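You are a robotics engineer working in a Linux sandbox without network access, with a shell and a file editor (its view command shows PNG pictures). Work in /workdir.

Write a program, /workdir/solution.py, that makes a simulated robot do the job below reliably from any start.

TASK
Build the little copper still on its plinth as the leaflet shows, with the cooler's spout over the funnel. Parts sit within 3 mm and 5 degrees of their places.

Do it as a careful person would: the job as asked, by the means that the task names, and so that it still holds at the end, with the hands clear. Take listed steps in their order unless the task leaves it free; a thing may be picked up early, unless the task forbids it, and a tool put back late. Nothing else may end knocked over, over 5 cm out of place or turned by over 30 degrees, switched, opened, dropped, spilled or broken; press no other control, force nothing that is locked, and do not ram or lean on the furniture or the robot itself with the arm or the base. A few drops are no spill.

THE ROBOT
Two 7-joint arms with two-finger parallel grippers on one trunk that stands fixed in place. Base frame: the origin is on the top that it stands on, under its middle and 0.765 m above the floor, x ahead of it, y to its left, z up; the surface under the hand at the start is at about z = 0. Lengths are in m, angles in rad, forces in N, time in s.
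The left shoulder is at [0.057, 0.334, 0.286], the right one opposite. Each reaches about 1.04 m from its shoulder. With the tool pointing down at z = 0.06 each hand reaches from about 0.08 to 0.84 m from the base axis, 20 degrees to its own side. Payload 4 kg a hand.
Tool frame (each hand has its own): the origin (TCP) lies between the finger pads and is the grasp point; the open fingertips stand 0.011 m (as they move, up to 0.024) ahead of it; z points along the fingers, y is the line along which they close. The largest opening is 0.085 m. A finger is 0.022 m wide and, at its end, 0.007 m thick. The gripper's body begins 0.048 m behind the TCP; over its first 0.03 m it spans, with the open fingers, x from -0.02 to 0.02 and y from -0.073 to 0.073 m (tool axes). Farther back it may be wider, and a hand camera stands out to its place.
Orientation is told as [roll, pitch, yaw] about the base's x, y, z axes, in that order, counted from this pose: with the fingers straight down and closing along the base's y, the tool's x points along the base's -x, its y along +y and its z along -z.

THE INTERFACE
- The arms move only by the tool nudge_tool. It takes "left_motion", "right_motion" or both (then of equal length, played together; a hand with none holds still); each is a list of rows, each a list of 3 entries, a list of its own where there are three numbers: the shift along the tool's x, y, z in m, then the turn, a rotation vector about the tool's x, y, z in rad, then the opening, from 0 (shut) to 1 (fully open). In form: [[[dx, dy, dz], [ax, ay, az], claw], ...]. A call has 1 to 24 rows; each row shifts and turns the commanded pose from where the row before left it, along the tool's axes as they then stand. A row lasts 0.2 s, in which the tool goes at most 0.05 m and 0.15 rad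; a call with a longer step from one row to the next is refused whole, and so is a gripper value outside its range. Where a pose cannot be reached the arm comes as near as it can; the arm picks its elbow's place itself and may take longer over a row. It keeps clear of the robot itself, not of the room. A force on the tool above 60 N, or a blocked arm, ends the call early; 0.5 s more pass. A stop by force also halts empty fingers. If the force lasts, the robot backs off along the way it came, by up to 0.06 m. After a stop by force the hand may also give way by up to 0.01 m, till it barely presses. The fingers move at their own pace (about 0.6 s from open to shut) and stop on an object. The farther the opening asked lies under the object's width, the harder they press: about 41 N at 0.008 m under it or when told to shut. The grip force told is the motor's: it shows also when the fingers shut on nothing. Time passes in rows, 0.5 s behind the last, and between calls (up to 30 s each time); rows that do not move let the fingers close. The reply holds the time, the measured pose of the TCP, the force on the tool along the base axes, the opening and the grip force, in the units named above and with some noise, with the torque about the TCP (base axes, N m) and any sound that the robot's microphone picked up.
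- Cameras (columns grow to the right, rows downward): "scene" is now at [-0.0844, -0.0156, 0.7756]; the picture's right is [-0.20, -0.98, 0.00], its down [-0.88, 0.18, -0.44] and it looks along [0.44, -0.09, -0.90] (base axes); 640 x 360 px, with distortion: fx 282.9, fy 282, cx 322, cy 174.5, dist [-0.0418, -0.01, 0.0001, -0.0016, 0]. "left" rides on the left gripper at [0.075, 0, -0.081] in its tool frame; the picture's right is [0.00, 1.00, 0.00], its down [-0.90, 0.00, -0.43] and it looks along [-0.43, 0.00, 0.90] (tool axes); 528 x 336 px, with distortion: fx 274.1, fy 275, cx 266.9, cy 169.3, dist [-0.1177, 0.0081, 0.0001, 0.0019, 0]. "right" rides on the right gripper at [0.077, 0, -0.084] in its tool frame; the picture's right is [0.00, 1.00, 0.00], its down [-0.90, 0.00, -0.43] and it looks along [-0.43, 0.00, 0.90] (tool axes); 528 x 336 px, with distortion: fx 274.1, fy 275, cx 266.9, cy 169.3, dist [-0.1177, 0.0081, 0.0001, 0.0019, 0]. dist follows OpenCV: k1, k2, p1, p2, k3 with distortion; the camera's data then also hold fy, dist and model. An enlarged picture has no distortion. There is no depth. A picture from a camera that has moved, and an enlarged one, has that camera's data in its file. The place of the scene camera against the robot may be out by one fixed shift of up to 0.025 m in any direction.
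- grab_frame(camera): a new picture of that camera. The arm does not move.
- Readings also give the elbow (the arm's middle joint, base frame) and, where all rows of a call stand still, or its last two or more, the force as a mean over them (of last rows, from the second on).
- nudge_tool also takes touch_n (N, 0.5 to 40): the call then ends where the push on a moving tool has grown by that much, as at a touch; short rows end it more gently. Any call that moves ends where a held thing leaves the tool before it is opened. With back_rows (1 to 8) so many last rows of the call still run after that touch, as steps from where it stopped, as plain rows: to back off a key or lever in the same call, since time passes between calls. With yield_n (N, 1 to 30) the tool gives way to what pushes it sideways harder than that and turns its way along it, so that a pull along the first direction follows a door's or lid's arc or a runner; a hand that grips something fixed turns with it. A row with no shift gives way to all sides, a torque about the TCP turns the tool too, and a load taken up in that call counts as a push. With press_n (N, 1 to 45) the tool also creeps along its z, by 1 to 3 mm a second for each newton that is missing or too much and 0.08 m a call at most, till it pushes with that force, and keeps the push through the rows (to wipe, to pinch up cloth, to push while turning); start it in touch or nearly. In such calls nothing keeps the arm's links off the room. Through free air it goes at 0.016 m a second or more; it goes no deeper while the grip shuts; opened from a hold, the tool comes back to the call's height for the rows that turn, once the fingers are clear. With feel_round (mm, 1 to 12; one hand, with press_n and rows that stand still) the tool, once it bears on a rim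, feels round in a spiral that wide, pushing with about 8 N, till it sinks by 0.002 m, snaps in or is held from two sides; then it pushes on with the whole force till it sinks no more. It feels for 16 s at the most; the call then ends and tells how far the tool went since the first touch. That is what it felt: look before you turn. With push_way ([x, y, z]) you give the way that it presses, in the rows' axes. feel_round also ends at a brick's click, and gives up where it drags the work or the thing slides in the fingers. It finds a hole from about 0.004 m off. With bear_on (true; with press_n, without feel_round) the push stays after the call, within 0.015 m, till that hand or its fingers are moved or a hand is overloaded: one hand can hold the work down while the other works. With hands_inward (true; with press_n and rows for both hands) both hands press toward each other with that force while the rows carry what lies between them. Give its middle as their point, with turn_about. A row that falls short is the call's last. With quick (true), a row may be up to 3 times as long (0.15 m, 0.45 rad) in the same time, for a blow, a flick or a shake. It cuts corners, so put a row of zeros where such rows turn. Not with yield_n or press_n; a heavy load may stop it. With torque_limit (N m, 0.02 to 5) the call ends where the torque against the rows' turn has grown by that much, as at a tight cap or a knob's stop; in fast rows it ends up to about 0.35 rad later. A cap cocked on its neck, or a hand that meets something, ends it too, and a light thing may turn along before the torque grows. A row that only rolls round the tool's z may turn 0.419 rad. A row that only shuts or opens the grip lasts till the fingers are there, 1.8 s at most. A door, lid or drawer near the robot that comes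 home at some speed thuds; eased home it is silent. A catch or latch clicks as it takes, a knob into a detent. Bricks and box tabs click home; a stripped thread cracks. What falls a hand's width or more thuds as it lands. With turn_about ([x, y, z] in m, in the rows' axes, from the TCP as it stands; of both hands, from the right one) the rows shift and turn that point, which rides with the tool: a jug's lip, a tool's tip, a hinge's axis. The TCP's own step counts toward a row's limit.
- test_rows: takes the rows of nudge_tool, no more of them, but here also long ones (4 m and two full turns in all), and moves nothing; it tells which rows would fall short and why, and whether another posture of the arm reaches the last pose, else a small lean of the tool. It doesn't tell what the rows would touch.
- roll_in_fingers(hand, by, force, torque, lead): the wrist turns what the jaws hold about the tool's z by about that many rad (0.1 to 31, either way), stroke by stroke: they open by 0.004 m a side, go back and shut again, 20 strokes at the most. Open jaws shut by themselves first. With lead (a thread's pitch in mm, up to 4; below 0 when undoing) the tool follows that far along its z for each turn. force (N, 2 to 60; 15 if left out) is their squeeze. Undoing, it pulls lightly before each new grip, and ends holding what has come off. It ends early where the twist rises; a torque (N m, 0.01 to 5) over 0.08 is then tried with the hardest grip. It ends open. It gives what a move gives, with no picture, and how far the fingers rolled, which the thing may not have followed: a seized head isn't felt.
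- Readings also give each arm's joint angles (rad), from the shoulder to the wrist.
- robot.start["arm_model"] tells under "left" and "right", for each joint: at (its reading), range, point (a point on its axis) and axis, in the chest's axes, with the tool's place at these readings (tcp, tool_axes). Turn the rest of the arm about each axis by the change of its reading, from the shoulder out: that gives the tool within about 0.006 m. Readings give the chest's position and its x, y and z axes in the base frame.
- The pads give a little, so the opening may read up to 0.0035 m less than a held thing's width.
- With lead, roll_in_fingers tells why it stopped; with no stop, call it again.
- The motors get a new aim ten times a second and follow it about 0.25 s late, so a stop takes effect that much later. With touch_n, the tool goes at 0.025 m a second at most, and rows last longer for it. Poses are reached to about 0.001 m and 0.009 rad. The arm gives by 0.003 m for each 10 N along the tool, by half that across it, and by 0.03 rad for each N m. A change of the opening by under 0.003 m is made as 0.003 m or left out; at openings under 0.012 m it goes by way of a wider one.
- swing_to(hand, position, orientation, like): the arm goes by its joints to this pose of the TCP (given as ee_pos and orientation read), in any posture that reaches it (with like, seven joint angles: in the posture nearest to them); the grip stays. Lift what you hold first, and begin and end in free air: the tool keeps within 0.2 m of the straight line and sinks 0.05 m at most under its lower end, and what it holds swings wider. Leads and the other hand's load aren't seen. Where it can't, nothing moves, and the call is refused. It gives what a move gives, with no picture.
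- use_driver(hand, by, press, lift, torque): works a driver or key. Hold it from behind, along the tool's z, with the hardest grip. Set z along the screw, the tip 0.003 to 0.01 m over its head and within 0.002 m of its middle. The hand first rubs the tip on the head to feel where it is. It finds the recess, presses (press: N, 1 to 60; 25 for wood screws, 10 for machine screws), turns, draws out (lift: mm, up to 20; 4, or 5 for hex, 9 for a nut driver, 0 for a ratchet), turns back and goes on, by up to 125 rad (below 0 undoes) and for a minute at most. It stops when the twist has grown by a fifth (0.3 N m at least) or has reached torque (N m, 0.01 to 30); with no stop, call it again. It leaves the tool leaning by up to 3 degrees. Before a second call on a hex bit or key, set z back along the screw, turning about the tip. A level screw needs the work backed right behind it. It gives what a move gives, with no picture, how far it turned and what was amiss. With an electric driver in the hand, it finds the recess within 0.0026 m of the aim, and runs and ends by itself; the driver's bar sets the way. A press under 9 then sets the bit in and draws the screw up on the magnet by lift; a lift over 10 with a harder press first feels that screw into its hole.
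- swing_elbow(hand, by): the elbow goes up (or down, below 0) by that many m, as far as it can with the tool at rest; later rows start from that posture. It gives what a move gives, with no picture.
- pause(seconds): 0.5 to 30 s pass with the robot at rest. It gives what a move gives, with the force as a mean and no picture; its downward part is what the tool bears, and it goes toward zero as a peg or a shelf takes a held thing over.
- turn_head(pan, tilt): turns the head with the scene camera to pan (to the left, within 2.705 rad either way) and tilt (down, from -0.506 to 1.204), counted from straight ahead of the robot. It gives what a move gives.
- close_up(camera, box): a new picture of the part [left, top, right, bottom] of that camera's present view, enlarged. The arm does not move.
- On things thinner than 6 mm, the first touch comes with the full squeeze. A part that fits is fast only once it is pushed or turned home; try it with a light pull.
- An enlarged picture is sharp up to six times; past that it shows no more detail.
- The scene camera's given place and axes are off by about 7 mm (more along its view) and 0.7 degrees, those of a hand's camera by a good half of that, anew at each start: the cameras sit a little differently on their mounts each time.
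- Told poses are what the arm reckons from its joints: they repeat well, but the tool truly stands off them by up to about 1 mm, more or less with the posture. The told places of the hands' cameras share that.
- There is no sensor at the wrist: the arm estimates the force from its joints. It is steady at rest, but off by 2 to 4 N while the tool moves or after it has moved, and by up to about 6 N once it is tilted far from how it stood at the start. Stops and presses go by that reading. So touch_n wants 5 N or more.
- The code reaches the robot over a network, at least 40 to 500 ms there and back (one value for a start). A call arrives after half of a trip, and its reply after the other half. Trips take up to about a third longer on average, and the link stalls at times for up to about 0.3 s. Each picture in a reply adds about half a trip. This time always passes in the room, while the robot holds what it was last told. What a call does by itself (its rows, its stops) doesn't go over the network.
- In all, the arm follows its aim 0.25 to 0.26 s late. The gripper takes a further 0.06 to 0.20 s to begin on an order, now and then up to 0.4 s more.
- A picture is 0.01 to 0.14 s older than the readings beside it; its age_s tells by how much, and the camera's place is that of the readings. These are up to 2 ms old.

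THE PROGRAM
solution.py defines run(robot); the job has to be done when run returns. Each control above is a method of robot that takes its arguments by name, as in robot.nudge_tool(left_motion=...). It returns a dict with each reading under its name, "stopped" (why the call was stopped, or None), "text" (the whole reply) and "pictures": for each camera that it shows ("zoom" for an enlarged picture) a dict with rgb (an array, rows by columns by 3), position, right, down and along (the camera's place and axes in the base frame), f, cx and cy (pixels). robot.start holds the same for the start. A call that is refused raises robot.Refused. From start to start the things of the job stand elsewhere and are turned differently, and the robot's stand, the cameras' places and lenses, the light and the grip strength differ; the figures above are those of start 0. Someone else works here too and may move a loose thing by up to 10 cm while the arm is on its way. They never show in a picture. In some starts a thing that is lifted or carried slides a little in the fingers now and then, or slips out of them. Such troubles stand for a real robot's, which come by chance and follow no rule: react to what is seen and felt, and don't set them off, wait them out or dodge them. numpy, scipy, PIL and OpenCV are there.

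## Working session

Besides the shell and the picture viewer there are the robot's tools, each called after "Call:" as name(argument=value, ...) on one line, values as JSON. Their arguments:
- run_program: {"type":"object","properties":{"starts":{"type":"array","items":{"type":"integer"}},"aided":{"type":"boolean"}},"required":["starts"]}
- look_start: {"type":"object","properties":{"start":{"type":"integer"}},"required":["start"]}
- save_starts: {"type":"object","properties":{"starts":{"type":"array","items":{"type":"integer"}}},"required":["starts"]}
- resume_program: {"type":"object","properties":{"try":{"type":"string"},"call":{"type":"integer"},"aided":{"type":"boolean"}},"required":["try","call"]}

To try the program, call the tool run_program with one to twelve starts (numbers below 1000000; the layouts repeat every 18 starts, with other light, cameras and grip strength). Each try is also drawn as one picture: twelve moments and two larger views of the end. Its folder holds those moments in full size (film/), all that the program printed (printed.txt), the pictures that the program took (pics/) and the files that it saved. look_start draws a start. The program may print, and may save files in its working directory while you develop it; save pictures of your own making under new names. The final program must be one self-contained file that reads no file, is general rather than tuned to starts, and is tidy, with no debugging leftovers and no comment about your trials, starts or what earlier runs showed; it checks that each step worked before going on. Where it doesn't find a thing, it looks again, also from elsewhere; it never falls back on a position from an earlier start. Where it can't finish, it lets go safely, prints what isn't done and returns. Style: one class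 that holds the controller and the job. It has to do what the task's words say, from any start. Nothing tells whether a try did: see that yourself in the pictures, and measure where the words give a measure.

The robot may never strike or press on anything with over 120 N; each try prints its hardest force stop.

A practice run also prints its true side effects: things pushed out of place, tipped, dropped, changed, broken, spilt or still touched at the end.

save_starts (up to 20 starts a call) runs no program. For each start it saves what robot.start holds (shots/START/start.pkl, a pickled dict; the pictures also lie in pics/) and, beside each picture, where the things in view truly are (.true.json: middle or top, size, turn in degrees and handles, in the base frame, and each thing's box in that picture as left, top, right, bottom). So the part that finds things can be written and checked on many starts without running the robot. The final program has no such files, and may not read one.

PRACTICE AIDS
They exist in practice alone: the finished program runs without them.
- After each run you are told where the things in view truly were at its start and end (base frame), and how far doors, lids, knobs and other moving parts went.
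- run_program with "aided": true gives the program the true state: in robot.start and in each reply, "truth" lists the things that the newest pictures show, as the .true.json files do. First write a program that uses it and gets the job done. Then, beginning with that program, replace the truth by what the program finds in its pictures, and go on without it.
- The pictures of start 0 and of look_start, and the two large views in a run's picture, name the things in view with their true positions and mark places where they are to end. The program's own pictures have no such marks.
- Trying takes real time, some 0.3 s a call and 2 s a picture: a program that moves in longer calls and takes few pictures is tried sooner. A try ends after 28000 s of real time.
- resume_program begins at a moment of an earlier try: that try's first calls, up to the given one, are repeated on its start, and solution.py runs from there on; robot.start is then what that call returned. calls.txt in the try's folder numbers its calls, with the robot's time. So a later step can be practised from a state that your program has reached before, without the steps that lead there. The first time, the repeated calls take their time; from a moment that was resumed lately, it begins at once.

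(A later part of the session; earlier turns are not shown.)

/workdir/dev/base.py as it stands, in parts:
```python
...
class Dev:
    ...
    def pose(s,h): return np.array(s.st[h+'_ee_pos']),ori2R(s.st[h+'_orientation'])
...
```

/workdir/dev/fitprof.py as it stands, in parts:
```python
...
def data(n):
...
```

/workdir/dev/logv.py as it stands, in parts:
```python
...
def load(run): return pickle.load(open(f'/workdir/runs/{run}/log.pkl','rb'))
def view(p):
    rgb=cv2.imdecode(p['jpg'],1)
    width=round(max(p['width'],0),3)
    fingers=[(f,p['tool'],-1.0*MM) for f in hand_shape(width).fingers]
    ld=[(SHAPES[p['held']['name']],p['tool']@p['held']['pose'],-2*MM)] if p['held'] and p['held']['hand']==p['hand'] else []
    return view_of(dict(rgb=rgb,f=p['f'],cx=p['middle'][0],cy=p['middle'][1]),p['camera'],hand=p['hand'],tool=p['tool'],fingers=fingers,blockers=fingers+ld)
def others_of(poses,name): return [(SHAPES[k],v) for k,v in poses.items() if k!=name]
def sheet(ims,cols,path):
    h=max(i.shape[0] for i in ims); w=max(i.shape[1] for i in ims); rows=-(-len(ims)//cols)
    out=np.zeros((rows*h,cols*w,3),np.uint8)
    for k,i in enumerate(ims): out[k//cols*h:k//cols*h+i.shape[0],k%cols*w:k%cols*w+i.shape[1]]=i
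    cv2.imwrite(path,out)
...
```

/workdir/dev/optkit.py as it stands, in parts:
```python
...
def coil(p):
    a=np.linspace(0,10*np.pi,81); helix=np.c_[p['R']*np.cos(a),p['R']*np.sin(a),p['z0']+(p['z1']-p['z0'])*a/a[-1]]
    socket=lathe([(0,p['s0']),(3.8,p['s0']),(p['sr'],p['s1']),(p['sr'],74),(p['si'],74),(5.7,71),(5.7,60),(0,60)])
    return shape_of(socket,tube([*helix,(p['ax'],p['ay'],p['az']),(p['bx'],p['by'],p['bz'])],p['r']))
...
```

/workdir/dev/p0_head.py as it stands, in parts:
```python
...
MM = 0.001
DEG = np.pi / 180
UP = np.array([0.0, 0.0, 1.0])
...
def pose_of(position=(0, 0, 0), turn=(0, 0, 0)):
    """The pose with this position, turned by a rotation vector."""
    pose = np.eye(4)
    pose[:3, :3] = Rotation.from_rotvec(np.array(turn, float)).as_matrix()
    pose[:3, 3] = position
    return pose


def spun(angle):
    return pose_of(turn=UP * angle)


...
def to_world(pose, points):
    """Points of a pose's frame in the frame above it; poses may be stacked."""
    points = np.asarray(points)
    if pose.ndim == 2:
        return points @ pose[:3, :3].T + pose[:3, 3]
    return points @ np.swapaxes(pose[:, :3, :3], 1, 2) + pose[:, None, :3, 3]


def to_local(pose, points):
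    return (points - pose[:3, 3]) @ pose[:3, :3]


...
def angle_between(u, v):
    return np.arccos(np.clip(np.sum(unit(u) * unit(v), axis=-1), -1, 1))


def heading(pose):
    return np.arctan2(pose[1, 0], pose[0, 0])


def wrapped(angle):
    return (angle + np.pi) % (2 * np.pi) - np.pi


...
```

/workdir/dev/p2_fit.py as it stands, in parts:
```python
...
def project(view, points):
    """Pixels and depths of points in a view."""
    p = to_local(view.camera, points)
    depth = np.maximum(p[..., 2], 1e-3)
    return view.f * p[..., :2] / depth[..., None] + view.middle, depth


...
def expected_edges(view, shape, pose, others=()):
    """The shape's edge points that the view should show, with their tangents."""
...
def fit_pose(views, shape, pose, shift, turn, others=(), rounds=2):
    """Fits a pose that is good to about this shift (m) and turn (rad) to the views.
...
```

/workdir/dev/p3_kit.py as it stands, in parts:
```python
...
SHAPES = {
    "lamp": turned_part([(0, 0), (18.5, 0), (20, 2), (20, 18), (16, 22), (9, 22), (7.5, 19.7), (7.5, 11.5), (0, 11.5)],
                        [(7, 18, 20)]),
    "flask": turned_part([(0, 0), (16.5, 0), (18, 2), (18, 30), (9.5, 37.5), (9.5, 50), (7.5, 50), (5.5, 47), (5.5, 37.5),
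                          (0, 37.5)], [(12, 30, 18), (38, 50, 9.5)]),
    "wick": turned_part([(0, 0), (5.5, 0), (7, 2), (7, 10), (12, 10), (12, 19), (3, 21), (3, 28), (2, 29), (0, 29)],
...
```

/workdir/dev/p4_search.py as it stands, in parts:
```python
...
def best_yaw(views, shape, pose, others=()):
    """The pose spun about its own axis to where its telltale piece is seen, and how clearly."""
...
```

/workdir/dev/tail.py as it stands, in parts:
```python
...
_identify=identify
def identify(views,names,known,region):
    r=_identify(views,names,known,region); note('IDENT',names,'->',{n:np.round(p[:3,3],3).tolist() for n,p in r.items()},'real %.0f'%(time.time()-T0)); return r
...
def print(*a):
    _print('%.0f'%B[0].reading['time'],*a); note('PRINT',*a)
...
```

```bash
cd /workdir && cat dev/p7_*.py
```

```text
# ------------------------------------------------------------------ the job

# Looks of the left hand, mirrored for the right: the spot (x, y), the tool's yaw and pitch (degrees), the distance.
TOUR = [(0.22, 0.36, 165, 0, 0.37), (0.29, 0.33, 90, 0, 0.37), (0.42, 0.36, 25, 0, 0.37), (0.26, 0.31, 20, 8, 0.37),
        (0.34, 0.06, -15, 0, 0.35), (0.40, 0.24, 180, 0, 0.37), (0.28, 0.17, 230, 10, 0.35)]
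PLINTH_LOOKS = [(175, 0, 0.24), (85, -12, 0.27), (30, 18, 0.24)]
FAR_SPOTS = [(0.12, 0.45), (0.08, 0.17), (0.25, 0.0), (0.43, 0.1), (0.56, 0.38)]
SURVEY_BOX, WHOLE_BOX = [89, 5, 439, 228], [0, 0, 528, 336]
MOUTH = 0.032 * np.array([[1, 0, 0], [-1, 0, 0], [0, 1, 0], [0, -1, 0]])
SQUEEZE, TOUCH, HOVER = 8 * MM, 8.0, 0.022
FEEDBACK = np.repeat([0.6, 0.3], 3)
WOUND_UP = 2.3
SEEN = 0.3
MAX_STEPS, MAX_TROUBLES = 64, 6


class StillBuilder:
    """Drives the robot, keeps track of where things are, and builds the still.
    A step that goes wrong raises RuntimeError; a fresh look and another try follow."""

    def __init__(self, robot):
        self.robot, self.reading, self.lens = robot, robot.start, robot.start["pictures"]
        self.aim = {hand: self.tool(hand) for hand in HANDS}
        self.opening = dict.fromkeys(HANDS, MAX_OPENING)
        self.told_mount = {hand: np.linalg.inv(self.aim[hand]) @ camera_pose(self.lens[hand]) for hand in HANDS}
        self.mount = dict(self.told_mount)
        self.poses, self.built, self.held = {}, [], None
        self.shunned = {name: [] for name in SEATS}
        self.doubts, self.tours = set(), Counter()

    # Moving

    def tool(self, hand):
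        return tool_pose(self.reading[hand + "_ee_pos"], *self.reading[hand + "_orientation"])

    def holds(self, hand):
        return self.held is not None and self.held.hand == hand

    def move(self, hand, stops, opening=None, step=ROW_SHIFT, **options):
        """Leads the tool straight from stop to stop; tells whether it got to the end.
        Rows count from the robot's own aim, of which the readings are a noisy copy."""
        self.opening[hand] = opening or self.opening[hand]
        path = np.concatenate([straight(a, b, step) for a, b in zip([self.aim[hand], *stops], stops)])
        for first in range(0, len(path), CALL_ROWS):
            leg = path[first:first + CALL_ROWS]
            rows = rows_along(self.aim[hand], leg, self.opening[hand] / MAX_OPENING)
            self.reading = self.robot.nudge_tool(**{hand + "_motion": rows}, **options)
            tool, aim, stopped = self.tool(hand), leg[-1], self.reading["stopped"]
            if stopped:
                aim = min(straight(self.aim[hand], aim, 0.2 * MM), key=lambda pose: np.linalg.norm((pose - tool)[:3, 3]))
            gap = np.r_[(tool - aim)[:3, 3], turn_between(aim, tool)]
            near = np.linalg.norm(gap[:3]) < 7 * MM and np.linalg.norm(gap[3:]) < 0.04
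            self.aim[hand] = tool if not near else aim if stopped else twisted(aim, gap * FEEDBACK, aim[:3, 3])
            if self.holds(hand) and self.reading[hand + "_width"] < self.held.width - 5 * MM:
                name, self.held = self.held.name, None
                raise RuntimeError(f"the {name} slipped out of the fingers")
            if stopped or not near:
                return False
        return True

    def go(self, hand, pose, step=ROW_SHIFT, **options):
        return self.move(hand, [pose], step=step, **options)

    def lift_to(self, hand, height, step=ROW_SHIFT):
        return self.go(hand, shifted(self.aim[hand], UP * max(height - self.aim[hand][2, 3], 0)), step)

    def can_follow(self, hand, stops):
        rows = rows_along(self.aim[hand], stops, self.opening[hand] / MAX_OPENING)
        return "fall short" not in self.robot.test_rows(**{hand + "_motion": rows})["text"]

    def travel(self, hand, end, opening=None):
        """Takes the tool to a pose along a free route, with the other hand out of the way."""
        other = HANDS[hand == "left"]
        if end is not PARKED[hand]:
            self.park(other)
            if np.abs(self.reading[hand + "_joint angles"][:3]).max() > WOUND_UP and not self.holds(hand):
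                self.park(hand)
        opening = opening or self.opening[hand]
        load = to_world(self.held.pose, SHAPES[self.held.name].skin) if self.holds(hand) else np.zeros((0, 3))
        width = self.held.width if self.holds(hand) else max(opening, self.opening[hand])
        route = plan_route(hand, self.aim[hand], end, width, load, obstacles_among(self.poses) + [(IDLE_HAND, self.aim[other])])
        if route is None:
            raise RuntimeError(f"the {hand} hand finds no free way")
        if not self.move(hand, route, opening):
            raise RuntimeError(f"the {hand} arm fell short of where it was sent")

    def is_parked(self, hand):
        return np.linalg.norm((self.aim[hand] - PARKED[hand])[:3, 3]) < 0.02

    def park(self, hand):
        """Takes an empty hand out of the way, and its arm back to its home posture."""
        if not self.is_parked(hand):
            with suppress(RuntimeError):
                self.travel(hand, PARKED[hand])
        if not self.is_parked(hand) or np.abs(np.subtract(self.reading[hand + "_joint angles"], HOME_JOINTS)).max() > 0.8:
            self.unwind(hand)

    def unwind(self, hand):
        """Lifts an empty hand clear of everything and swings the arm to its home posture."""
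        self.lift_to(hand, HOME[2, 3] + 0.02, 0.02)
        self.reading = self.robot.swing_to(hand=hand, position=PARKED[hand][:3, 3].tolist(), like=HOME_JOINTS,
                                           orientation=[0.0, 0.0, SIDE[hand] * HOME_YAW])
        self.aim[hand] = self.tool(hand)

    # Seeing

    def look(self, hand, points=None, box=SURVEY_BOX):
        """A view of these points, or else of a box of the hand camera's picture."""
        if points is not None:
            box = zoom_box(self.lens[hand], self.tool(hand) @ self.mount[hand], points)
        picture = self.robot.close_up(camera=hand, box=box)["pictures"]["zoom"]
        tool = camera_pose(picture) @ np.linalg.inv(self.told_mount[hand])
        width = round(max(self.reading[hand + "_width"], 0), 3)
        fingers = [(finger, tool, -1.0 * MM) for finger in hand_shape(width).fingers]
        load = [(SHAPES[self.held.name], tool @ self.held.pose, -2 * MM)] if self.holds(hand) else []
        return view_of(picture, tool @ self.mount[hand], hand=hand, tool=tool, fingers=fingers, blockers=fingers + load)

    def look_from(self, hand, target, yaw, pitch, distance):
        """A wide view from a set stop, or from the nearest one that the arm and the still allow."""
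        fingers = hand_shape(MAX_OPENING)
        poses = np.array([aimed(self.mount[hand], target, SIDE[hand] * (yaw + turn), pitch, distance + more)
                          for more, turn in product((0, 0.04, 0.08, 0.12), (0, 15, -15, 30, -30))])
        free = np.isfinite(crowding(poses, fingers.skin, 0.02, obstacles_among(self.poses)[len(PILLARS):]))
        self.travel(hand, poses[np.argmax(free & (joint_room(hand, poses) > 0.03))], MAX_OPENING)
        return self.look(hand)

    def look_at(self, target, direction, distance, points=None):
        """A view of a target from about this direction, by the hand that suits best."""
        plans = {hand: plan_look(hand, self.mount[hand], target, direction, distance, obstacles_among(self.poses)) for hand in HANDS}
        hand = min(plans, key=lambda hand: plans[hand][0] + 2 * np.linalg.norm(self.aim[hand][:2, 3] - target[:2]))
        self.travel(hand, plans[hand][1], MAX_OPENING)
        return self.look(hand, points)

    def tour(self, hand):
        """Views of this hand's half of the table, each time from slightly other places."""
        turn = (0, -12, 12)[self.tours[hand] % 3]
        self.tours[hand] += 1
        return [self.look_from(hand, (x, SIDE[hand] * y, 0.02), yaw + turn, *stop) for x, y, yaw, *stop in TOUR]

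    def outline(self, name):
        return to_world(self.poses[name], SHAPES[name].skin)

    def others(self, name):
        return obstacles_among(self.poses, name)[len(PILLARS):]

    def loose(self):
        return [name for name in SEATS if name in self.poses and name not in self.built]

    def missing(self):
        return [name for name in SEATS if name not in self.poses]

    def next_part(self):
        return next((name for name in SEATS if name not in self.built), None)

    def fit_standing(self, views, name, pose, shift):
        """Fits the plinth or a seated part, whose height is known."""
        turn = [0.002, 0.002, 0.005] if name == "plinth" else [0.01, 0.01, 0.03]
        return fit_pose(views, SHAPES[name], pose, [shift, shift, 0.05 * MM], turn, self.others(name))

    def fit_loose(self, views, name):
        return fit_resting(views, SHAPES[name], self.poses[name], 2 * MM, 0.06, self.others(name))

    def find_plinth(self, views):
        return search(views, OUTLINED_PLINTH, turned(range(0, 360, 4)), 0, *PLINTH_REGION, slack=4)[0].pose

    def survey(self):
        """Finds the plinth, sets the hand cameras right on it, and finds all else."""
        views = self.tour("left") + self.tour("right")
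        plinth = self.find_plinth(views)
        near = [self.look_from(hand, plinth[:3, 3] + UP * 0.02, *stop) for hand in HANDS[::-1] for stop in PLINTH_LOOKS]
        corrections, plinth, trust = calibrate(views + near, SHAPES["plinth"], plinth)
        if trust < 5:
            raise RuntimeError("the plinth is not seen clearly")
        self.mount = {hand: self.mount[hand] @ corrections[hand] for hand in HANDS}
        self.poses["plinth"] = plinth
        for name, region in FURNITURE.items():
            guesses = search(views, SHAPES[name], turned(np.arange(-21, 22, 1.5)), SHAPES[name].low[2], *np.array(region))
            fits = [fit_pose(views, SHAPES[name], g.pose, [5 * MM, 5 * MM, 0.05 * MM], [0.001, 0.001, 0.02]) for g in guesses[:3]]
            self.poses[name] = max(fits, key=lambda fit: fit.support).pose
        self.find_missing(views)

    def find_missing(self, views):
        """Finds the parts whose place is unknown, looking farther afield if need be."""
        self.poses.update(identify(views, self.missing(), self.poses, TABLE))
        for side in (1, -1):
            if self.missing():
                views += [self.look_at(np.array([x, side * y, 0.02]), np.array([lean, -0.2 * side, 1]), 0.3)
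                          for x, y in FAR_SPOTS for lean in (-0.2, 0.4)]
                self.poses.update(identify(views, self.missing(), self.poses, WHOLE_TABLE))

    def find_at_seat(self, name):
        """Looks whether a lost part has fallen into its seat, or onto it."""
        shape, seat = SHAPES[name], seat_of(name, self.poses)
        views = [self.look_at(to_world(seat, shape.centre), np.array([-0.3, side, 1]), 0.24) for side in (0.4, -0.4)]
        fit = self.fit_standing(views, name, seat, 1.5 * MM)
        if fit.support > SEEN + 0.2 and colour_gap(views, name, fit.pose) < 0.5:
            self.poses[name] = fit.pose
        else:
            stages = [(True, seat[2, 3] + SEATS[name][0] * MM * share) for share in (0.3, 1)]
            self.poses.update(identify(views, [name], self.poses, around(seat[:3, 3], 0.04), stages))

    def take_stock(self):
        """Looks over the table anew and follows up whatever has left its place."""
        views = self.tour("left") + self.tour("right")
        before = self.poses["plinth"]
        fit = self.fit_standing(views, "plinth", before, 2 * MM)
        if fit.support < SEEN + 0.1:
            fit = fit_pose(views, SHAPES["plinth"], self.find_plinth(views), [5 * MM, 5 * MM, 0.05 * MM], [0.001, 0.001, 0.05], rounds=3)
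        if fit.support > SEEN + 0.1:
            for name in ["plinth", *self.built]:
                self.poses[name] = fit.pose @ np.linalg.inv(before) @ self.poses[name]
        for name in self.built[::-1]:
            fit = self.fit_standing(views, name, self.poses[name], 2 * MM)
            if fit.count > 300 and fit.support < SEEN - 0.1:
                self.built.remove(name)
        for name in self.loose():
            fit = self.fit_loose(views, name)
            if fit.support > SEEN:
                self.poses[name] = fit.pose
            elif fit.count > 100:
                del self.poses[name]
        if self.next_part() in self.missing():
            self.find_at_seat(self.next_part())
        self.find_missing(views)

    def find_yaw(self, name):
        """Seeks the spout of the tub or the link of the coil, and reads the part's spin from that side."""
        shape, side = SHAPES[name], 0
        outward = unit(shape.telltale.centre[:2])
        for _ in range(5):
            pose = self.poses[name]
            view = self.look_at(to_world(pose, shape.centre), UP + 0.35 * (pose @ spun(side))[:3, :2] @ outward, 0.2, self.outline(name))
            fit = fit_pose([view], shape, pose, 2 * MM, 0.03, self.others(name))
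            if fit.support < SEEN:
                raise RuntimeError(f"the {name} is not where it was")
            pose, margin = best_yaw([view], shape, fit.pose, self.others(name))
            if margin < 2.5:
                side += 120 * DEG
                continue
            self.poses[name], side = pose, 0
            if pose[2, 2] < 0.8 or angle_between(to_local(pose, view.camera[:3, 3])[:2], outward) < 50 * DEG:
                return

    def check_unmoved(self, views, names, occasion):
        """Raises if one of these things should show in the views but does not; once for each occasion."""
        for name in names:
            fit = fit_pose(views, SHAPES[name], self.poses[name], 1.5 * MM, 0.02, self.others(name), rounds=1)
            if fit.count > 80 and fit.support < SEEN - 0.05 and (occasion, name) not in self.doubts:
                self.doubts.add((occasion, name))
                raise RuntimeError(f"the {name} seems to have been moved")

    # Handling

    def sight(self, plan):
        """Brings the hand before a part and fits the part anew; tells whether the plan still holds."""
        name, hand = plan.name, plan.hand
        before, shape = self.poses[name], SHAPES[name]
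        self.travel(hand, before @ plan.grip @ DRAWN_BACK, plan.opening)
        neighbours = [other for other in self.loose() if 0 < np.linalg.norm((self.poses[other] - before)[:2, 3]) < 0.18]
        self.check_unmoved([self.look(hand, box=WHOLE_BOX)], neighbours, name)
        fit = self.fit_loose([self.look(hand, self.outline(name))], name)
        if fit.support < SEEN:
            raise RuntimeError(f"the {name} is not where it was")
        self.poses[name] = fit.pose
        return alike(shape, before, fit.pose, 4 * MM, 6 * DEG)

    def pick_up(self, plan):
        """Grips a part that the hand stands before, and lifts it."""
        name, hand = plan.name, plan.hand
        pick, before = self.poses[name] @ plan.grip, self.aim[hand]
        lifted = shifted(pick, plan.way * max(0.06, SEATS[name][0] * MM + 0.02))
        self.shunned[name].append(pick)
        if not self.can_follow(hand, [pick, *straight(pick, lifted, 0.015)]):
            raise RuntimeError(f"the {hand} arm cannot lift the {name} that way")
        self.go(hand, pick @ pose_of(UP * (0.01 - STAND_OFF)))
        if self.go(hand, pick @ pose_of(UP * -0.012), touch_n=TOUCH):
            self.go(hand, pick, 3 * MM, touch_n=TOUCH)
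        if np.linalg.norm((self.tool(hand) - pick)[:3, 3]) > 2.5 * MM:
            self.go(hand, before, 0.01)
            raise RuntimeError(f"the fingers met something on their way to the {name}")
        self.move(hand, [pick, pick], plan.width - SQUEEZE)
        if abs(self.reading[hand + "_width"] - plan.width + 1 * MM) > 3.5 * MM:
            self.move(hand, [pick, pick], plan.opening)
            self.go(hand, before, 0.01)
            raise RuntimeError(f"the fingers did not close on the {name} as they should")
        origin, planned = self.poses.pop(name), np.linalg.inv(plan.grip)
        in_hand = np.linalg.inv(self.tool(hand)) @ origin
        in_hand[1, 3] = planned[1, 3]
        self.held = Record(name=name, hand=hand, width=plan.width, pose=in_hand, planned=planned, origin=[origin])
        self.go(hand, shifted(pick, plan.way * 0.016), 5 * MM)
        if not self.go(hand, lifted, 0.015):
            raise RuntimeError(f"the {name} does not come free")

    def load(self):
        return to_world(self.aim[self.held.hand] @ self.held.pose, SHAPES[self.held.name].skin)

    def refit_held(self, view):
        """Fits the held part anew; tells whether it still sits in the fingers as it did."""
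        before, shape = self.held.pose, SHAPES[self.held.name]
        fit = fit_held(view, shape, before)
        if fit.support < SEEN:
            raise RuntimeError(f"the {self.held.name} is not seen in the fingers")
        self.held.pose = fit.pose
        return alike(shape, before, fit.pose, 3 * MM, 4 * DEG)

    def place_for(self, goal):
        """The tool pose that brings the held part to a goal; a round part keeps its spin."""
        if SHAPES[self.held.name].round:
            goal = goal @ spun(turn_between(goal, self.aim[self.held.hand] @ self.held.pose) @ goal[:3, 2])
        return goal @ np.linalg.inv(self.held.pose)

    def carry(self, goals, rise):
        """Brings the held part over the goal that suits best as it is held; gives that goal's index."""
        hand = self.held.hand
        self.refit_held(self.look(hand, self.load()))
        plan = plan_place(self.held, self.aim[hand], goals, rise, obstacles_among(self.poses))
        if plan is None:
            raise RuntimeError(f"the {self.held.name} cannot be set down as it is held")
        self.travel(hand, shifted(plan.place, UP * (rise + HOVER)))
        return plan.index

    def is_free(self, hand, pose):
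        skin = np.vstack([hand_shape(self.held.width).skin, to_world(self.held.pose, SHAPES[self.held.name].skin)])
        poses = straight(self.aim[hand], pose, 0.01)
        return joint_room(hand, poses).min() > 0 and np.isfinite(crowding(poses, skin, 6 * MM, obstacles_among(self.poses))).all()

    def line_up(self, name, hand, height):
        """Fits the things that take the held part, from beside the seat and from over it,
        and the part itself; tells whether it still sits in the fingers as it did."""
        place = self.place_for(seat_of(name, self.poses))
        mouths = np.vstack([to_world(self.poses[host], np.multiply(point, MM)) + MOUTH for host, point, _ in SEATS[name][1:]])
        toward = unit((place @ self.mount[hand] - place)[:3, 3] * [1, 1, 0])
        views = []
        for aside in (0.04, 0):
            hover = shifted(place, UP * height - toward * aside)
            if not aside or self.is_free(hand, hover):
                self.go(hand, hover, 0.02)
                views.append(self.look(hand, np.vstack([mouths, self.load()])))
        for host, _, _ in SEATS[name][1:]:
            fit = self.fit_standing(views, host, self.poses[host], 1.5 * MM)
            if fit.support > SEEN:
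                self.poses[host] = fit.pose
            elif fit.count > 60:
                raise RuntimeError(f"the {host} is not where it was")
        return self.refit_held(views[-1])

    def lower(self, hand, place, rise):
        """Lowers the held part until it is borne and tells whether that is at the place; if not, lifts it again."""
        self.go(hand, shifted(place, UP * (rise + 0.012)), 0.01)
        for height, step in ((rise + 3 * MM, 5 * MM), (rise - 5 * MM, 2 * MM), (2 * MM, 4 * MM), (-6 * MM, 1.5 * MM)):
            if height < self.aim[hand][2, 3] - place[2, 3] and not self.go(hand, shifted(place, UP * height), step, touch_n=TOUCH):
                break
        down = self.tool(hand)[2, 3] - place[2, 3] < np.clip(0.4 * rise, 3 * MM, 4.5 * MM)
        if not down:
            self.lift_to(hand, place[2, 3] + rise + HOVER, 8 * MM)
        return down

    def let_go(self):
        held, hand, self.held = self.held, self.held.hand, None
        self.poses[held.name] = self.tool(hand) @ held.pose
        self.move(hand, [self.aim[hand]] * 2, held.width + RELEASE_SPARE)
        back = self.aim[hand] @ DRAWN_BACK
        self.go(hand, self.aim[hand] @ pose_of(UP * -0.02), 7 * MM)
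        self.go(hand, back, 0.02)

    def seat(self):
        """Carries the held part to its seat, sets it in and checks that it sits."""
        name, hand, steady = self.held.name, self.held.hand, False
        rise = SEATS[name][0] * MM
        for _ in range(5):
            if not steady:
                self.carry([seat_of(name, self.poses)], rise)
            steady = self.line_up(name, hand, rise + HOVER)
            if steady and self.lower(hand, self.place_for(seat_of(name, self.poses)), rise):
                break
        else:
            raise RuntimeError(f"the {name} does not go in")
        self.let_go()
        self.poses[name][2, 3] = seat_of(name, self.poses)[2, 3]
        fit = self.fit_standing([self.look(hand, self.outline(name))], name, self.poses[name], 1.5 * MM)
        if fit.support < SEEN:
            raise RuntimeError(f"the {name} is not seen in its seat")
        self.poses[name] = fit.pose

    def put_aside(self, rests):
        """Sets the held part down at one of these poses, the first if it can; a spot that proves taken is struck off."""
        name, hand = self.held.name, self.held.hand
        for _ in range(4):
            rest = rests[self.carry(rests, ASIDE_RISE)]
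            if self.refit_held(self.look(hand, self.load())):
                if self.lower(hand, self.place_for(rest), ASIDE_RISE):
                    return self.let_go()
                rests = [other for other in rests if not alike(SHAPES[name], other, rest, 0.05, np.inf)] or rests
        raise RuntimeError(f"the {name} cannot be put down")

    def free_hands(self):
        """Puts a held part back, or else on a free spot, and takes both hands away."""
        if self.held:
            origin, self.held.origin = self.held.origin, []
            self.put_aside(origin + resting_poses(self.held.name, self.poses))
        for hand in sorted(HANDS, key=self.is_parked):
            self.park(hand) if self.poses else self.unwind(hand)

    # The job

    def advance(self, name):
        """Counts a part as built if it sits in its seat, or else makes one carry toward that."""
        if name not in self.poses:
            raise RuntimeError(f"the {name} is not found")
        if SHAPES[name].telltale:
            self.find_yaw(name)
        seat = seat_of(name, self.poses)
        if alike(SHAPES[name], self.poses[name], seat, 2.5 * MM, 3 * DEG):
            self.poses[name] = pose_of([*self.poses[name][:2, 3], seat[2, 3]], UP * heading(self.poses[name]))
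            self.built.append(name)
            return
        for _ in range(3):
            plan = plan_step(name, self.poses, self.loose(), self.shunned)
            if plan is None:
                raise RuntimeError(f"no grip can take the {name}")
            if self.sight(plan):
                break
        self.pick_up(plan)
        if np.allclose(plan.goal, seat):
            self.seat()
        else:
            self.put_aside([plan.goal, *resting_poses(plan.name, self.poses)])
        self.shunned[plan.name].clear()

    def inspect(self):
        """Looks at the finished still from both sides."""
        middle, outline = self.poses["plinth"][:3, 3] + UP * 0.12, np.vstack([self.outline(name) for name in SEATS])
        views = [self.look_at(middle, np.array([-0.5, side, 1.0]), 0.33, outline) for side in (0.6, -0.6)]
        self.check_unmoved(views, self.built, "inspection")

    def build(self):
        troubles, in_doubt = Counter(), True
        for _ in range(MAX_STEPS):
            name = self.next_part()
            try:
                if in_doubt:
                    self.free_hands()
                    self.take_stock() if self.poses else self.survey()
                    in_doubt = False
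                elif name:
                    self.advance(name)
                else:
                    self.inspect()
                    break
            except (RuntimeError, self.robot.Refused) as trouble:
                print(trouble)
                troubles[name], in_doubt = troubles[name] + 1, True
                if troubles[name] > MAX_TROUBLES:
                    break
        self.finish()

    def finish(self):
        """Lets go of anything still held where it is borne, parks both hands and tells what is not done."""
        if self.held:
            hand = self.held.hand
            self.go(hand, shifted(self.aim[hand], UP * (-self.load()[:, 2].min() - 5 * MM)), touch_n=TOUCH)
            self.let_go()
        for hand in sorted(HANDS, key=self.is_parked):
            with suppress(self.robot.Refused):
                self.park(hand)
        left = [name for name in SEATS if name not in self.built]
        print("Not built in: " + ", ".join(left) if left else "The still is built.")


def run(robot):
    StillBuilder(robot).build()
```

```bash
cd /workdir && cat dev/tail.py dev/build.sh dev/core.py dev/logv.py dev/sum.sh; ls runs; ls /tmp/*.py
```

```text
# ======================= dev tail (logging only) =======================
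import pickle, time, traceback
np.set_printoptions(precision=2, suppress=True, linewidth=200)
NAMES=dict(zip("lamp wick stove boiler seal column basket head flask funnel pedestal tub coil pipe thermometer plinth".split(),"spirit lamp,wick holder,still stove,still boiler,still seal ring,still column,lavender basket,still head,lavender water flask,tiny enamel funnel,cooler pedestal,little cooler tub,cooling coil,swan neck pipe,still thermometer,copper still plinth".split(',')))
LOG=[]; PICS=[]; TRUTH={}; B=[None]; T0=time.time()
def note(*a):
    LOG.append('%6.1f c%d '%(B[0].reading['time'],CALLS[0])+' '.join(str(x) for x in a))
def brief(*a):
    note(*a); print(*a)
def _wrap(name,after,before=None):
    f=getattr(StillBuilder,name)
    def g(self,*a,**k):
        ctx=before(self,*a,**k) if before else None
        r=f(self,*a,**k); after(self,r,ctx,*a,**k); return r
    setattr(StillBuilder,name,g)
def _truth(reply):
    for t in reply.get('truth') or []:
        for k,v in NAMES.items():
            if v==t['name']: TRUTH[k]=t
class Spy:
    def __init__(self,robot): self._r=robot
    def __getattr__(self,n):
        f=getattr(self._r,n)
        if n in('start','Refused'): return f
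        def g(*a,**k):
            r=f(*a,**k); CALLS[0]+=1; _truth(r); return r
        return g
CALLS=[0]
def _terr(name,P):
    t=TRUTH.get(name)
    return '' if not t else 'truth d %s tilt %s yaw %s'%((to_world(P,SHAPES[name].centre)-t['centre'])*1000,t.get('tilt'),t.get('yaw'))
def _d(name,A,C):
    c=SHAPES[name].centre; return '%s %s'%((to_world(C,c)-to_world(A,c))*1000,turn_between(A,C)/DEG)
def _move(self,r,ctx,hand,path,opening=None,step=0,**o):
    T=self.tool(hand); R=self.reading
    note('  move',hand[0],len(path),'touch' if o else '','ok' if r else 'SHORT %s'%str(R['stopped'])[:75],'z %.1f'%(T[2,3]*1000),'err',(T[:3,3]-path[-1][:3,3])*1000,turn_between(path[-1],T)*1000,'F',np.array(R[hand+'_ft_force']),'w %.1f/%.0f'%(R[hand+'_width']*1000,R[hand+'_grip_force']),'' if r else R[hand+'_joint angles'])
_wrap('move',_move)
def _look(self,v,ctx,hand,points=None,box=None):
    v.index=len(PICS)
    PICS.append(dict(jpg=cv2.imencode('.png',v.rgb)[1],f=v.f,middle=v.middle,camera=v.camera,tool=v.tool,hand=hand,width=self.reading[hand+'_width'],poses=dict(self.poses),built=list(self.built),held=self.held and dict(vars(self.held)),truth=dict(TRUTH),time=self.reading['time']))
    note('  look',hand[0],'#%d'%v.index,'f %.0f'%v.f)
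_wrap('look',_look)
_wrap('fit_loose',lambda self,r,ctx,views,name:note(' loose',name,'sup %.2f n %d'%(r.support,r.count),_d(name,self.poses[name],r.pose),'tilt %.1f'%(angle_between(r.pose[:3,2],UP)/DEG),_terr(name,r.pose)))
_wrap('fit_standing',lambda self,r,ctx,views,name,pose,shift:note(' standing',name,'sup %.2f n %d'%(r.support,r.count),_d(name,pose,r.pose),_terr(name,r.pose)))
_wrap('find_yaw',lambda self,r,ctx,name:note(' yaw',name,_d(name,ctx,self.poses[name]),'%.1f'%(heading(self.poses[name])/DEG),_terr(name,self.poses[name])),lambda self,name:self.poses[name])
_wrap('lower',lambda self,r,ctx,hand,place,rise:note(' LOWER',self.held.name,'above %.1f'%((self.tool(hand)-place)[2,3]*1000),'lateral',(self.tool(hand)-place)[:2,3]*1000,'F',np.array(self.reading[hand+'_ft_force']),_terr(self.held.name,self.tool(hand)@self.held.pose)))
_wrap('sight',lambda *a:None,lambda self,p:note('PLAN',p.name,p.hand,'cost %.1f w %.0f open %.0f lean %.0f>%.0f'%(p.cost,p.width*1000,p.opening*1000,angle_between((self.poses[p.name]@p.grip)[:3,2],-UP)/DEG,angle_between(p.place[:3,2],-UP)/DEG),'goal',p.goal[:3,3]*1000,'real %.0f'%(time.time()-T0)))
def _unmoved(self,views,names,occasion):
    out=[]
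    for name in names:
        fit=fit_pose(views,SHAPES[name],self.poses[name],1.5*MM,0.02,self.others(name),rounds=1)
        if fit.count: out.append('%s %.2f/%d'%(name,fit.support,fit.count))
    note(' unmoved',', '.join(out))
_wrap('check_unmoved',lambda *a:None,_unmoved)
_fit_held=fit_held
def fit_held(view,shape,pose):
    r=_fit_held(view,shape,pose); n=B[0].held.name; note(' held',n,'sup %.2f n %d'%(r.support,r.count),_d(n,pose,r.pose),_terr(n,view.tool@r.pose)); return r
_identify=identify
def identify(views,names,known,region):
    r=_identify(views,names,known,region); note('IDENT',names,'->',{n:np.round(p[:3,3],3).tolist() for n,p in r.items()},'real %.0f'%(time.time()-T0)); return r
_calibrate=calibrate
def calibrate(*a):
    r=_calibrate(*a); note('CAL trust %.1f'%r[2],r[1][:3,3]*1000,heading(r[1])/DEG,[(c[:3,3]*1000,turn_between(np.eye(4),c)*1000) for c in r[0].values()]); return r
_print=print
def print(*a):
    _print('%.0f'%B[0].reading['time'],*a); note('PRINT',*a)
def run(robot):
    B[0]=b=StillBuilder(Spy(robot))
    try: b.build()
    except Exception: note(traceback.format_exc()); _print(traceback.format_exc()[-400:])
    _print('built',len(b.built),'sim %.0f real %.0f'%(b.reading['time'],time.time()-T0))
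    open('log.txt','w').write('\n'.join(LOG)+'\n'); pickle.dump(dict(pics=PICS,mount=b.mount,told=b.told_mount,poses=b.poses),open('log.pkl','wb'))
#!/bin/sh
# dev/build.sh [dev]: joins the pieces into solution.py, with the logging tail if asked
cd /workdir && cat dev/p[0-9]_*.py > solution.py
[ "$1" = dev ] && cat dev/tail.py >> solution.py
python -c "import solution" && wc -l solution.py; rm -rf __pycache__
import glob,os
_d=os.path.dirname(os.path.abspath(__file__))
exec(''.join(open(f).read() for f in sorted(glob.glob(_d+'/p[0-9]_*.py'))))
np.set_printoptions(precision=4,suppress=True,linewidth=170)
def cam_of(l):
    T=np.eye(4); T[:3,:3]=Rotation.from_matrix(np.array([l['right'],l['down'],l['along']]).T).as_matrix(); T[:3,3]=l['position']; return T
def overlay(view,items,scale=1,others=()):
    im=cv2.resize(np.ascontiguousarray(view.rgb[:,:,::-1]),None,fx=scale,fy=scale,interpolation=cv2.INTER_CUBIC)
    for shape,pose in items:
        ev=gather_evidence([view],shape,pose,others,0.0012)
        if ev is None: continue
        w=nearest_edges(ev,np.zeros(len(ev.scale)),0.0003)[1]
        for (u,v),k in zip(project(view,expected_edges(view,shape,pose,others)[0])[0],w):
            cv2.circle(im,(int(((u+.5)*scale-.5)*16),int(((v+.5)*scale-.5)*16)),16,(0,255,0) if k>.4 else (255,0,255),-1,cv2.LINE_AA,4)
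    return im
import pickle,sys,os
sys.path.insert(0,os.path.dirname(os.path.abspath(__file__)))
from core import *
def load(run): return pickle.load(open(f'/workdir/runs/{run}/log.pkl','rb'))
def view(p):
    rgb=cv2.imdecode(p['jpg'],1)
    width=round(max(p['width'],0),3)
    fingers=[(f,p['tool'],-1.0*MM) for f in hand_shape(width).fingers]
    ld=[(SHAPES[p['held']['name']],p['tool']@p['held']['pose'],-2*MM)] if p['held'] and p['held']['hand']==p['hand'] else []
    return view_of(dict(rgb=rgb,f=p['f'],cx=p['middle'][0],cy=p['middle'][1]),p['camera'],hand=p['hand'],tool=p['tool'],fingers=fingers,blockers=fingers+ld)
def others_of(poses,name): return [(SHAPES[k],v) for k,v in poses.items() if k!=name]
def sheet(ims,cols,path):
    h=max(i.shape[0] for i in ims); w=max(i.shape[1] for i in ims); rows=-(-len(ims)//cols)
    out=np.zeros((rows*h,cols*w,3),np.uint8)
    for k,i in enumerate(ims): out[k//cols*h:k//cols*h+i.shape[0],k%cols*w:k%cols*w+i.shape[1]]=i
    cv2.imwrite(path,out)
def crop(im,v,pts,scale,pad=15):
    px=project(v,pts)[0]; lo=np.clip(px.min(0)-pad,0,v.size)*scale; hi=np.clip(px.max(0)+pad,0,v.size)*scale
    return im[int(lo[1]):int(hi[1]),int(lo[0]):int(hi[0])]
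#!/bin/sh
# dev/sum.sh run_dir [pattern]
grep -E "${2:-PLAN|LOWER|PRINT|CAL|yaw [a-z]|Error}" /workdir/runs/$1/log.txt | cut -c1-${3:-190}
002_start5
003_start0
004_start14
005_start10
006_start1
007_start0
008_start2
008_start3
009_start11
009_start12
009_start13
009_start14
009_start15
009_start4
009_start5
009_start7
009_start8
009_start9
010_start0
010_start10
011_start0
012_start0
012_start10
013_start0
013_start10
014_start1
014_start11
014_start12
014_start2
014_start3
014_start5
015_start5
016_start5
017_start5
/tmp/edit.py
/tmp/t.py
/tmp/t2.py
/tmp/v.py
/tmp/w.py
/tmp/w2.py
```

```bash
cd /workdir && export OMP_NUM_THREADS=1 OPENBLAS_NUM_THREADS=1 && python - <<'EOF'
import re
s=open('dev/tail.py').read()
s=s.replace("""'cost %.1f w %.0f open %.0f lean %.0f>%.0f'%(p.cost,p.width*1000,p.opening*1000,angle_between((self.poses[p.name]@p.grip)[:3,2],-UP)/DEG,angle_between(p.place[:3,2],-UP)/DEG)""","""'cost %.1f w %.0f open %.0f lean %.0f>%.0f'%(p.cost,p.width*1000,p.opening*1000,angle_between((self.poses[p.name]@p.grip)[:3,2],-UP)/DEG,angle_between((p.goal@p.grip)[:3,2],-UP)/DEG)""")
s=s.replace("""'' if r else R[hand+'_joint angles'])""","""'q',np.round(R[hand+'_joint angles'],1).tolist())""")
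s=s.replace("def identify(views,names,known,region):\n    r=_identify(views,names,known,region)","def identify(views,names,known,region,*a):\n    r=_identify(views,names,known,region,*a)")
open('dev/tail.py','w').write(s)
EOF
dev/build.sh dev; for r in 013_start0 013_start10 014_start1 014_start2 014_start11; do echo $r; grep -E -B3 " yaw (tub|coil)" runs/$r/log.txt | grep -E "look|yaw (tub|coil)" | cut -c1-170; done
```

```text
1761 solution.py
013_start0
 515.6 c236   look r #62 f 575
 515.6 c236  yaw tub [0.06 0.1  0.09] [-0.09 -0.1  -0.47] -76.0 truth d [-0.28 -0.68 -0.42] tilt 0 yaw -76.0
 567.7 c261   look r #69 f 511
 567.7 c261  yaw tub [-0.02  0.01  0.01] [ 0.08  0.06 -0.11] -90.3 truth d [ 0.  -0.6 -0.5] tilt 0 yaw -90.0
 620.5 c289   look l #76 f 570
 629.4 c292   look l #77 f 570
 629.4 c292  yaw coil [-1.01  0.35  0.43] [  0.01   0.31 139.46] 172.2 truth d [-1.16 -0.58  0.1 ] tilt 0 yaw 172.0
 691.5 c320   look r #84 f 571
 695.3 c322   look r #85 f 569
 695.3 c322  yaw coil [ 0.2  -0.51 -0.63] [-0.12  0.35 -0.34] -90.3 truth d [-0.68 -0.78 -0.31] tilt 0 yaw -89.0
013_start10
 590.5 c311   look r #92 f 575
 590.5 c311  yaw tub [-0.3  -0.37  0.3 ] [ 0.13 -0.34  0.06] -75.8 truth d [-0.36 -1.28 -0.21] tilt 0 yaw -76.0
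 631.3 c336   look r #99 f 513
 631.3 c336  yaw tub [-0.03  0.07 -0.35] [0.29 0.05 0.06] -96.6 truth d [ 0.15 -0.05 -0.88] tilt 0 yaw -97.0
 673.7 c364   look l #106 f 570
 681.3 c367   look l #107 f 570
 681.3 c367  yaw coil [0.3  0.14 0.44] [-0.22  0.06 -0.65] -91.0 truth d [-0.02 -1.15  0.13] tilt 0 yaw -91.0
 742.8 c398   look r #115 f 570
 747.6 c400   look r #116 f 569
 747.6 c400  yaw coil [-0.41 -0.15 -0.68] [-0.08  0.93 -3.34] -99.2 truth d [-0.61 -0.97 -0.32] tilt 0 yaw -98.0
 792.7 c428   look r #124 f 569
 797.5 c430   look r #125 f 569
 797.5 c430  yaw coil [ 0.39 -0.51 -0.73] [-0.38 -0.24 -0.76] -97.2 truth d [-0.63 -1.28 -0.33] tilt 0 yaw -92.0
014_start1
 458.8 c237   look r #62 f 574
 458.8 c237  yaw tub [-0.56  0.83  0.74] [ 0.13 -0.23 -1.25] -77.7 truth d [-27.12   6.92   0.24] tilt 0 yaw 47.0
 505.6 c263   look r #69 f 511
 515.2 c266   look r #70 f 511
 515.2 c266  yaw tub [ 25.26 -13.06   0.02] [  0.21  -0.   124.75] 36.3 truth d [ 0.76 -1.04 -0.18] tilt 0 yaw 36.0
 559.7 c293   look r #77 f 508
 559.7 c293  yaw tub [-0.48  0.12  0.31] [ 0.17 -0.38  0.5 ] -87.7 truth d [ 0.91 -1.41  0.03] tilt 0 yaw -88.0
 606.8 c321   look l #84 f 569
 606.8 c321  yaw coil [0.26 1.1  0.26] [0.24 0.03 0.75] -90.0 truth d [ 1.06 -0.88 -0.04] tilt 0 yaw -91.0
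 660.8 c349   look r #91 f 570
 660.8 c349  yaw coil [ 0.21 -0.33 -0.47] [-0.4  -0.41 -0.5 ] -88.5 truth d [ 1.13 -2.17  0.01] tilt 0 yaw -89.0
014_start2
 461.2 c231   look r #61 f 575
 461.2 c231  yaw tub [-0.4  -0.16  0.13] [-0.27 -0.17  0.25] -75.9 truth d [-0.03 -1.01 -0.37] tilt 0 yaw -76.0
 510.4 c256   look r #68 f 511
 510.4 c256  yaw tub [-0.18 -0.95  0.1 ] [ 0.54 -0.02 -0.25] -91.5 truth d [ 0.59 -1.71 -0.34] tilt 0 yaw -92.0
 557.8 c284   look l #75 f 569
 557.8 c284  yaw coil [-0.49  0.17  0.78] [ 0.27 -0.04  0.25] -90.7 truth d [-0.21 -1.93  0.48] tilt 0 yaw -91.0
 616.5 c312   look r #82 f 570
 616.5 c312  yaw coil [ 0.01 -0.61 -1.13] [-0.68  0.08  2.49] -88.7 truth d [ 1.12 -1.92 -0.74] tilt 0 yaw -92.0
014_start11
 591.6 c297   look r #85 f 572
 591.6 c297  yaw tub [-0.3   0.04 -0.01] [-0.1   0.11 -0.25] 73.8 truth d [ 0.45  0.45 -0.51] tilt 0 yaw 74.0
 635.2 c323   look r #92 f 510
 635.2 c323  yaw tub [ 0.06  0.34 -0.12] [ 0.12 -0.09  0.  ] 71.9 truth d [ 1.25  0.76 -0.72] tilt 0 yaw 72.0
 777.6 c389   look r #113 f 569
 777.6 c389  yaw coil [-0.36 -0.04  0.45] [-0.04  0.05  0.5 ] 89.7 truth d [0.97 0.18 0.14] tilt 0 yaw 89.0
 820.7 c415   look r #120 f 569
 820.7 c415  yaw coil [-0.09 -0.54 -1.24] [0.16 0.09 1.25] 73.0 truth d [ 1.04  0.09 -1.08] tilt 0 yaw 71.0
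```

```bash
cd /workdir && export OMP_NUM_THREADS=1 OPENBLAS_NUM_THREADS=1 && cat > /tmp/coil.py <<'EOF'
import sys; sys.path.insert(0,'/workdir/dev')
from logv import *
import pickle
sets={'013_start0':[76,77,84,85],'013_start10':[106,107,115,116,124,125],'014_start1':[84,91],'014_start2':[75,82],'014_start11':[113,120]}
S=SHAPES['coil']; data=[]
for run,idx in sets.items():
    L=load(run)
    idx=sorted(set(idx)|{i for i,p in enumerate(L['pics']) if not p['held'] and p['f']>450 and 'coil' in p['poses'] and min(idx)<=i<=max(idx) })
    for i in idx:
        p=L['pics'][i]; v=view(p); t=p['truth']['coil']
        P=p['poses']['coil']
        P=pose_of(P[:3,3],UP*t['yaw']*DEG)
        oth=others_of(p['poses'],'coil')
        f=fit_pose([v],S,P,[2*MM,2*MM,0.3*MM],[0.002,0.002,0.0001],oth)
        f.pose=f.pose@spun(wrapped(t['yaw']*DEG-heading(f.pose)))
        eye=to_local(f.pose,v.camera[:3,3])
        if f.support<0.3: continue
        y,m=best_yaw([v],S,f.pose,oth)
        print(run,i,'sup %.2f'%f.support,'eye az %.0f el %.0f'%(np.arctan2(eye[1],eye[0])/DEG,angle_between(eye,UP)/DEG),'yawerr %.1f margin %.1f'%(wrapped(heading(y)-heading(f.pose))/DEG,m),'z %.0f'%(P[2,3]*1000))
        data.append((run,i,p,f.pose))
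pickle.dump(data,open('/tmp/coil.pkl','wb'))
EOF
python /tmp/coil.py
```

```text
013_start0 76 sup 0.54 eye az -173 el 12 yawerr -2.0 margin 2.0 z 7
013_start0 77 sup 0.57 eye az 9 el 11 yawerr 0.2 margin 9.8 z 7
013_start0 79 sup 0.52 eye az -165 el 29 yawerr -80.7 margin -0.0 z 8
013_start0 83 sup 0.49 eye az -165 el 28 yawerr -58.5 margin 1.0 z 106
013_start0 84 sup 0.50 eye az -10 el 14 yawerr 1.3 margin 4.9 z 106
013_start0 85 sup 0.51 eye az 147 el 12 yawerr -1.7 margin 8.0 z 106
013_start10 106 sup 0.52 eye az -28 el 13 yawerr 0.3 margin 4.0 z 7
013_start10 107 sup 0.51 eye az 153 el 12 yawerr -0.5 margin 3.3 z 7
013_start10 109 sup 0.49 eye az 120 el 29 yawerr 1.8 margin 4.2 z 8
013_start10 113 sup 0.44 eye az 121 el 30 yawerr -7.2 margin 1.8 z 106
013_start10 114 sup 0.42 eye az -63 el 12 yawerr -1.8 margin 2.6 z 106
013_start10 115 sup 0.39 eye az 158 el 12 yawerr -4.7 margin 5.7 z 106
013_start10 116 sup 0.43 eye az 56 el 12 yawerr -0.3 margin 6.5 z 106
013_start10 118 sup 0.44 eye az 148 el 18 yawerr -5.0 margin 3.2 z 105
013_start10 122 sup 0.44 eye az 144 el 18 yawerr -5.0 margin 3.5 z 106
013_start10 123 sup 0.43 eye az -69 el 12 yawerr -4.2 margin 1.1 z 106
013_start10 124 sup 0.40 eye az 152 el 12 yawerr -5.7 margin 5.4 z 106
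013_start10 125 sup 0.42 eye az 51 el 12 yawerr 0.2 margin 5.7 z 106
014_start1 84 sup 0.54 eye az 8 el 12 yawerr 1.0 margin 7.8 z 7
014_start1 86 sup 0.48 eye az 121 el 30 yawerr 0.3 margin 1.1 z 8
014_start1 90 sup 0.44 eye az 122 el 31 yawerr 1.5 margin 4.4 z 106
014_start1 91 sup 0.49 eye az 28 el 13 yawerr 0.8 margin 7.9 z 106
014_start2 75 sup 0.54 eye az 10 el 12 yawerr 0.3 margin 8.1 z 7
014_start2 77 sup 0.50 eye az 117 el 29 yawerr 1.3 margin 8.9 z 8
014_start2 81 sup 0.48 eye az 118 el 30 yawerr 0.5 margin 4.4 z 106
014_start2 82 sup 0.47 eye az 30 el 12 yawerr 2.2 margin 8.3 z 106
014_start11 113 sup 0.56 eye az 8 el 12 yawerr 0.5 margin 7.4 z 7
014_start11 115 sup 0.57 eye az -14 el 18 yawerr 0.5 margin 6.5 z 8
014_start11 119 sup 0.49 eye az -13 el 18 yawerr 5.0 margin 2.8 z 106
014_start11 120 sup 0.48 eye az 28 el 12 yawerr 2.2 margin 4.0 z 106
```

```bash
cd /workdir && export OMP_NUM_THREADS=1 OPENBLAS_NUM_THREADS=1 && cat > /tmp/coil2.py <<'EOF'
import sys; sys.path.insert(0,'/workdir/dev')
from logv import *
import pickle
data=pickle.load(open('/tmp/coil.pkl','rb'))
ims=[]
S=SHAPES['coil']
for run,i,p,P in data:
    if (run,i) not in [('013_start0',77),('013_start0',85),('013_start10',115),('013_start10',116),('014_start1',84),('014_start1',91),('014_start2',77),('014_start11',115)]: continue
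    v=view(p)
    g=np.moveaxis(np.indices((400,400)),0,-1)[...,::-1]*1.0
    pts=np.dstack([(g[...,0]-120)*0.1,(200-g[...,1])*0.1,np.full((400,400),49.5)])*MM
    px=project(v,to_world(P,pts.reshape(-1,3)))[0].reshape(400,400,2).astype(np.float32)
    im=cv2.remap(v.rgb[:,:,::-1].copy(),px,None,cv2.INTER_CUBIC)
    im=cv2.normalize(im,None,0,400,cv2.NORM_MINMAX,cv2.CV_32F).clip(0,255).astype(np.uint8)
    e=to_local(P,expected_edges(v,S.telltale,P,[(S,P)])[0]); eye=to_local(P,v.camera[:3,3])
    e=eye+(e-eye)*((0.0495-eye[2])/(e[:,2]-eye[2]))[:,None]
    for q in e: cv2.circle(im,(int(q[0]*1e4+120),int(200-q[1]*1e4)),1,(0,255,0),-1)
    cv2.putText(im,'%s %d az%.0f'%(run[4:],i,np.arctan2(eye[1],eye[0])/DEG),(3,15),0,.5,(0,255,255))
    ims.append(im)
sheet(ims,4,'/tmp/o.png')
EOF
python /tmp/coil2.py
```

```text
(no output)
```

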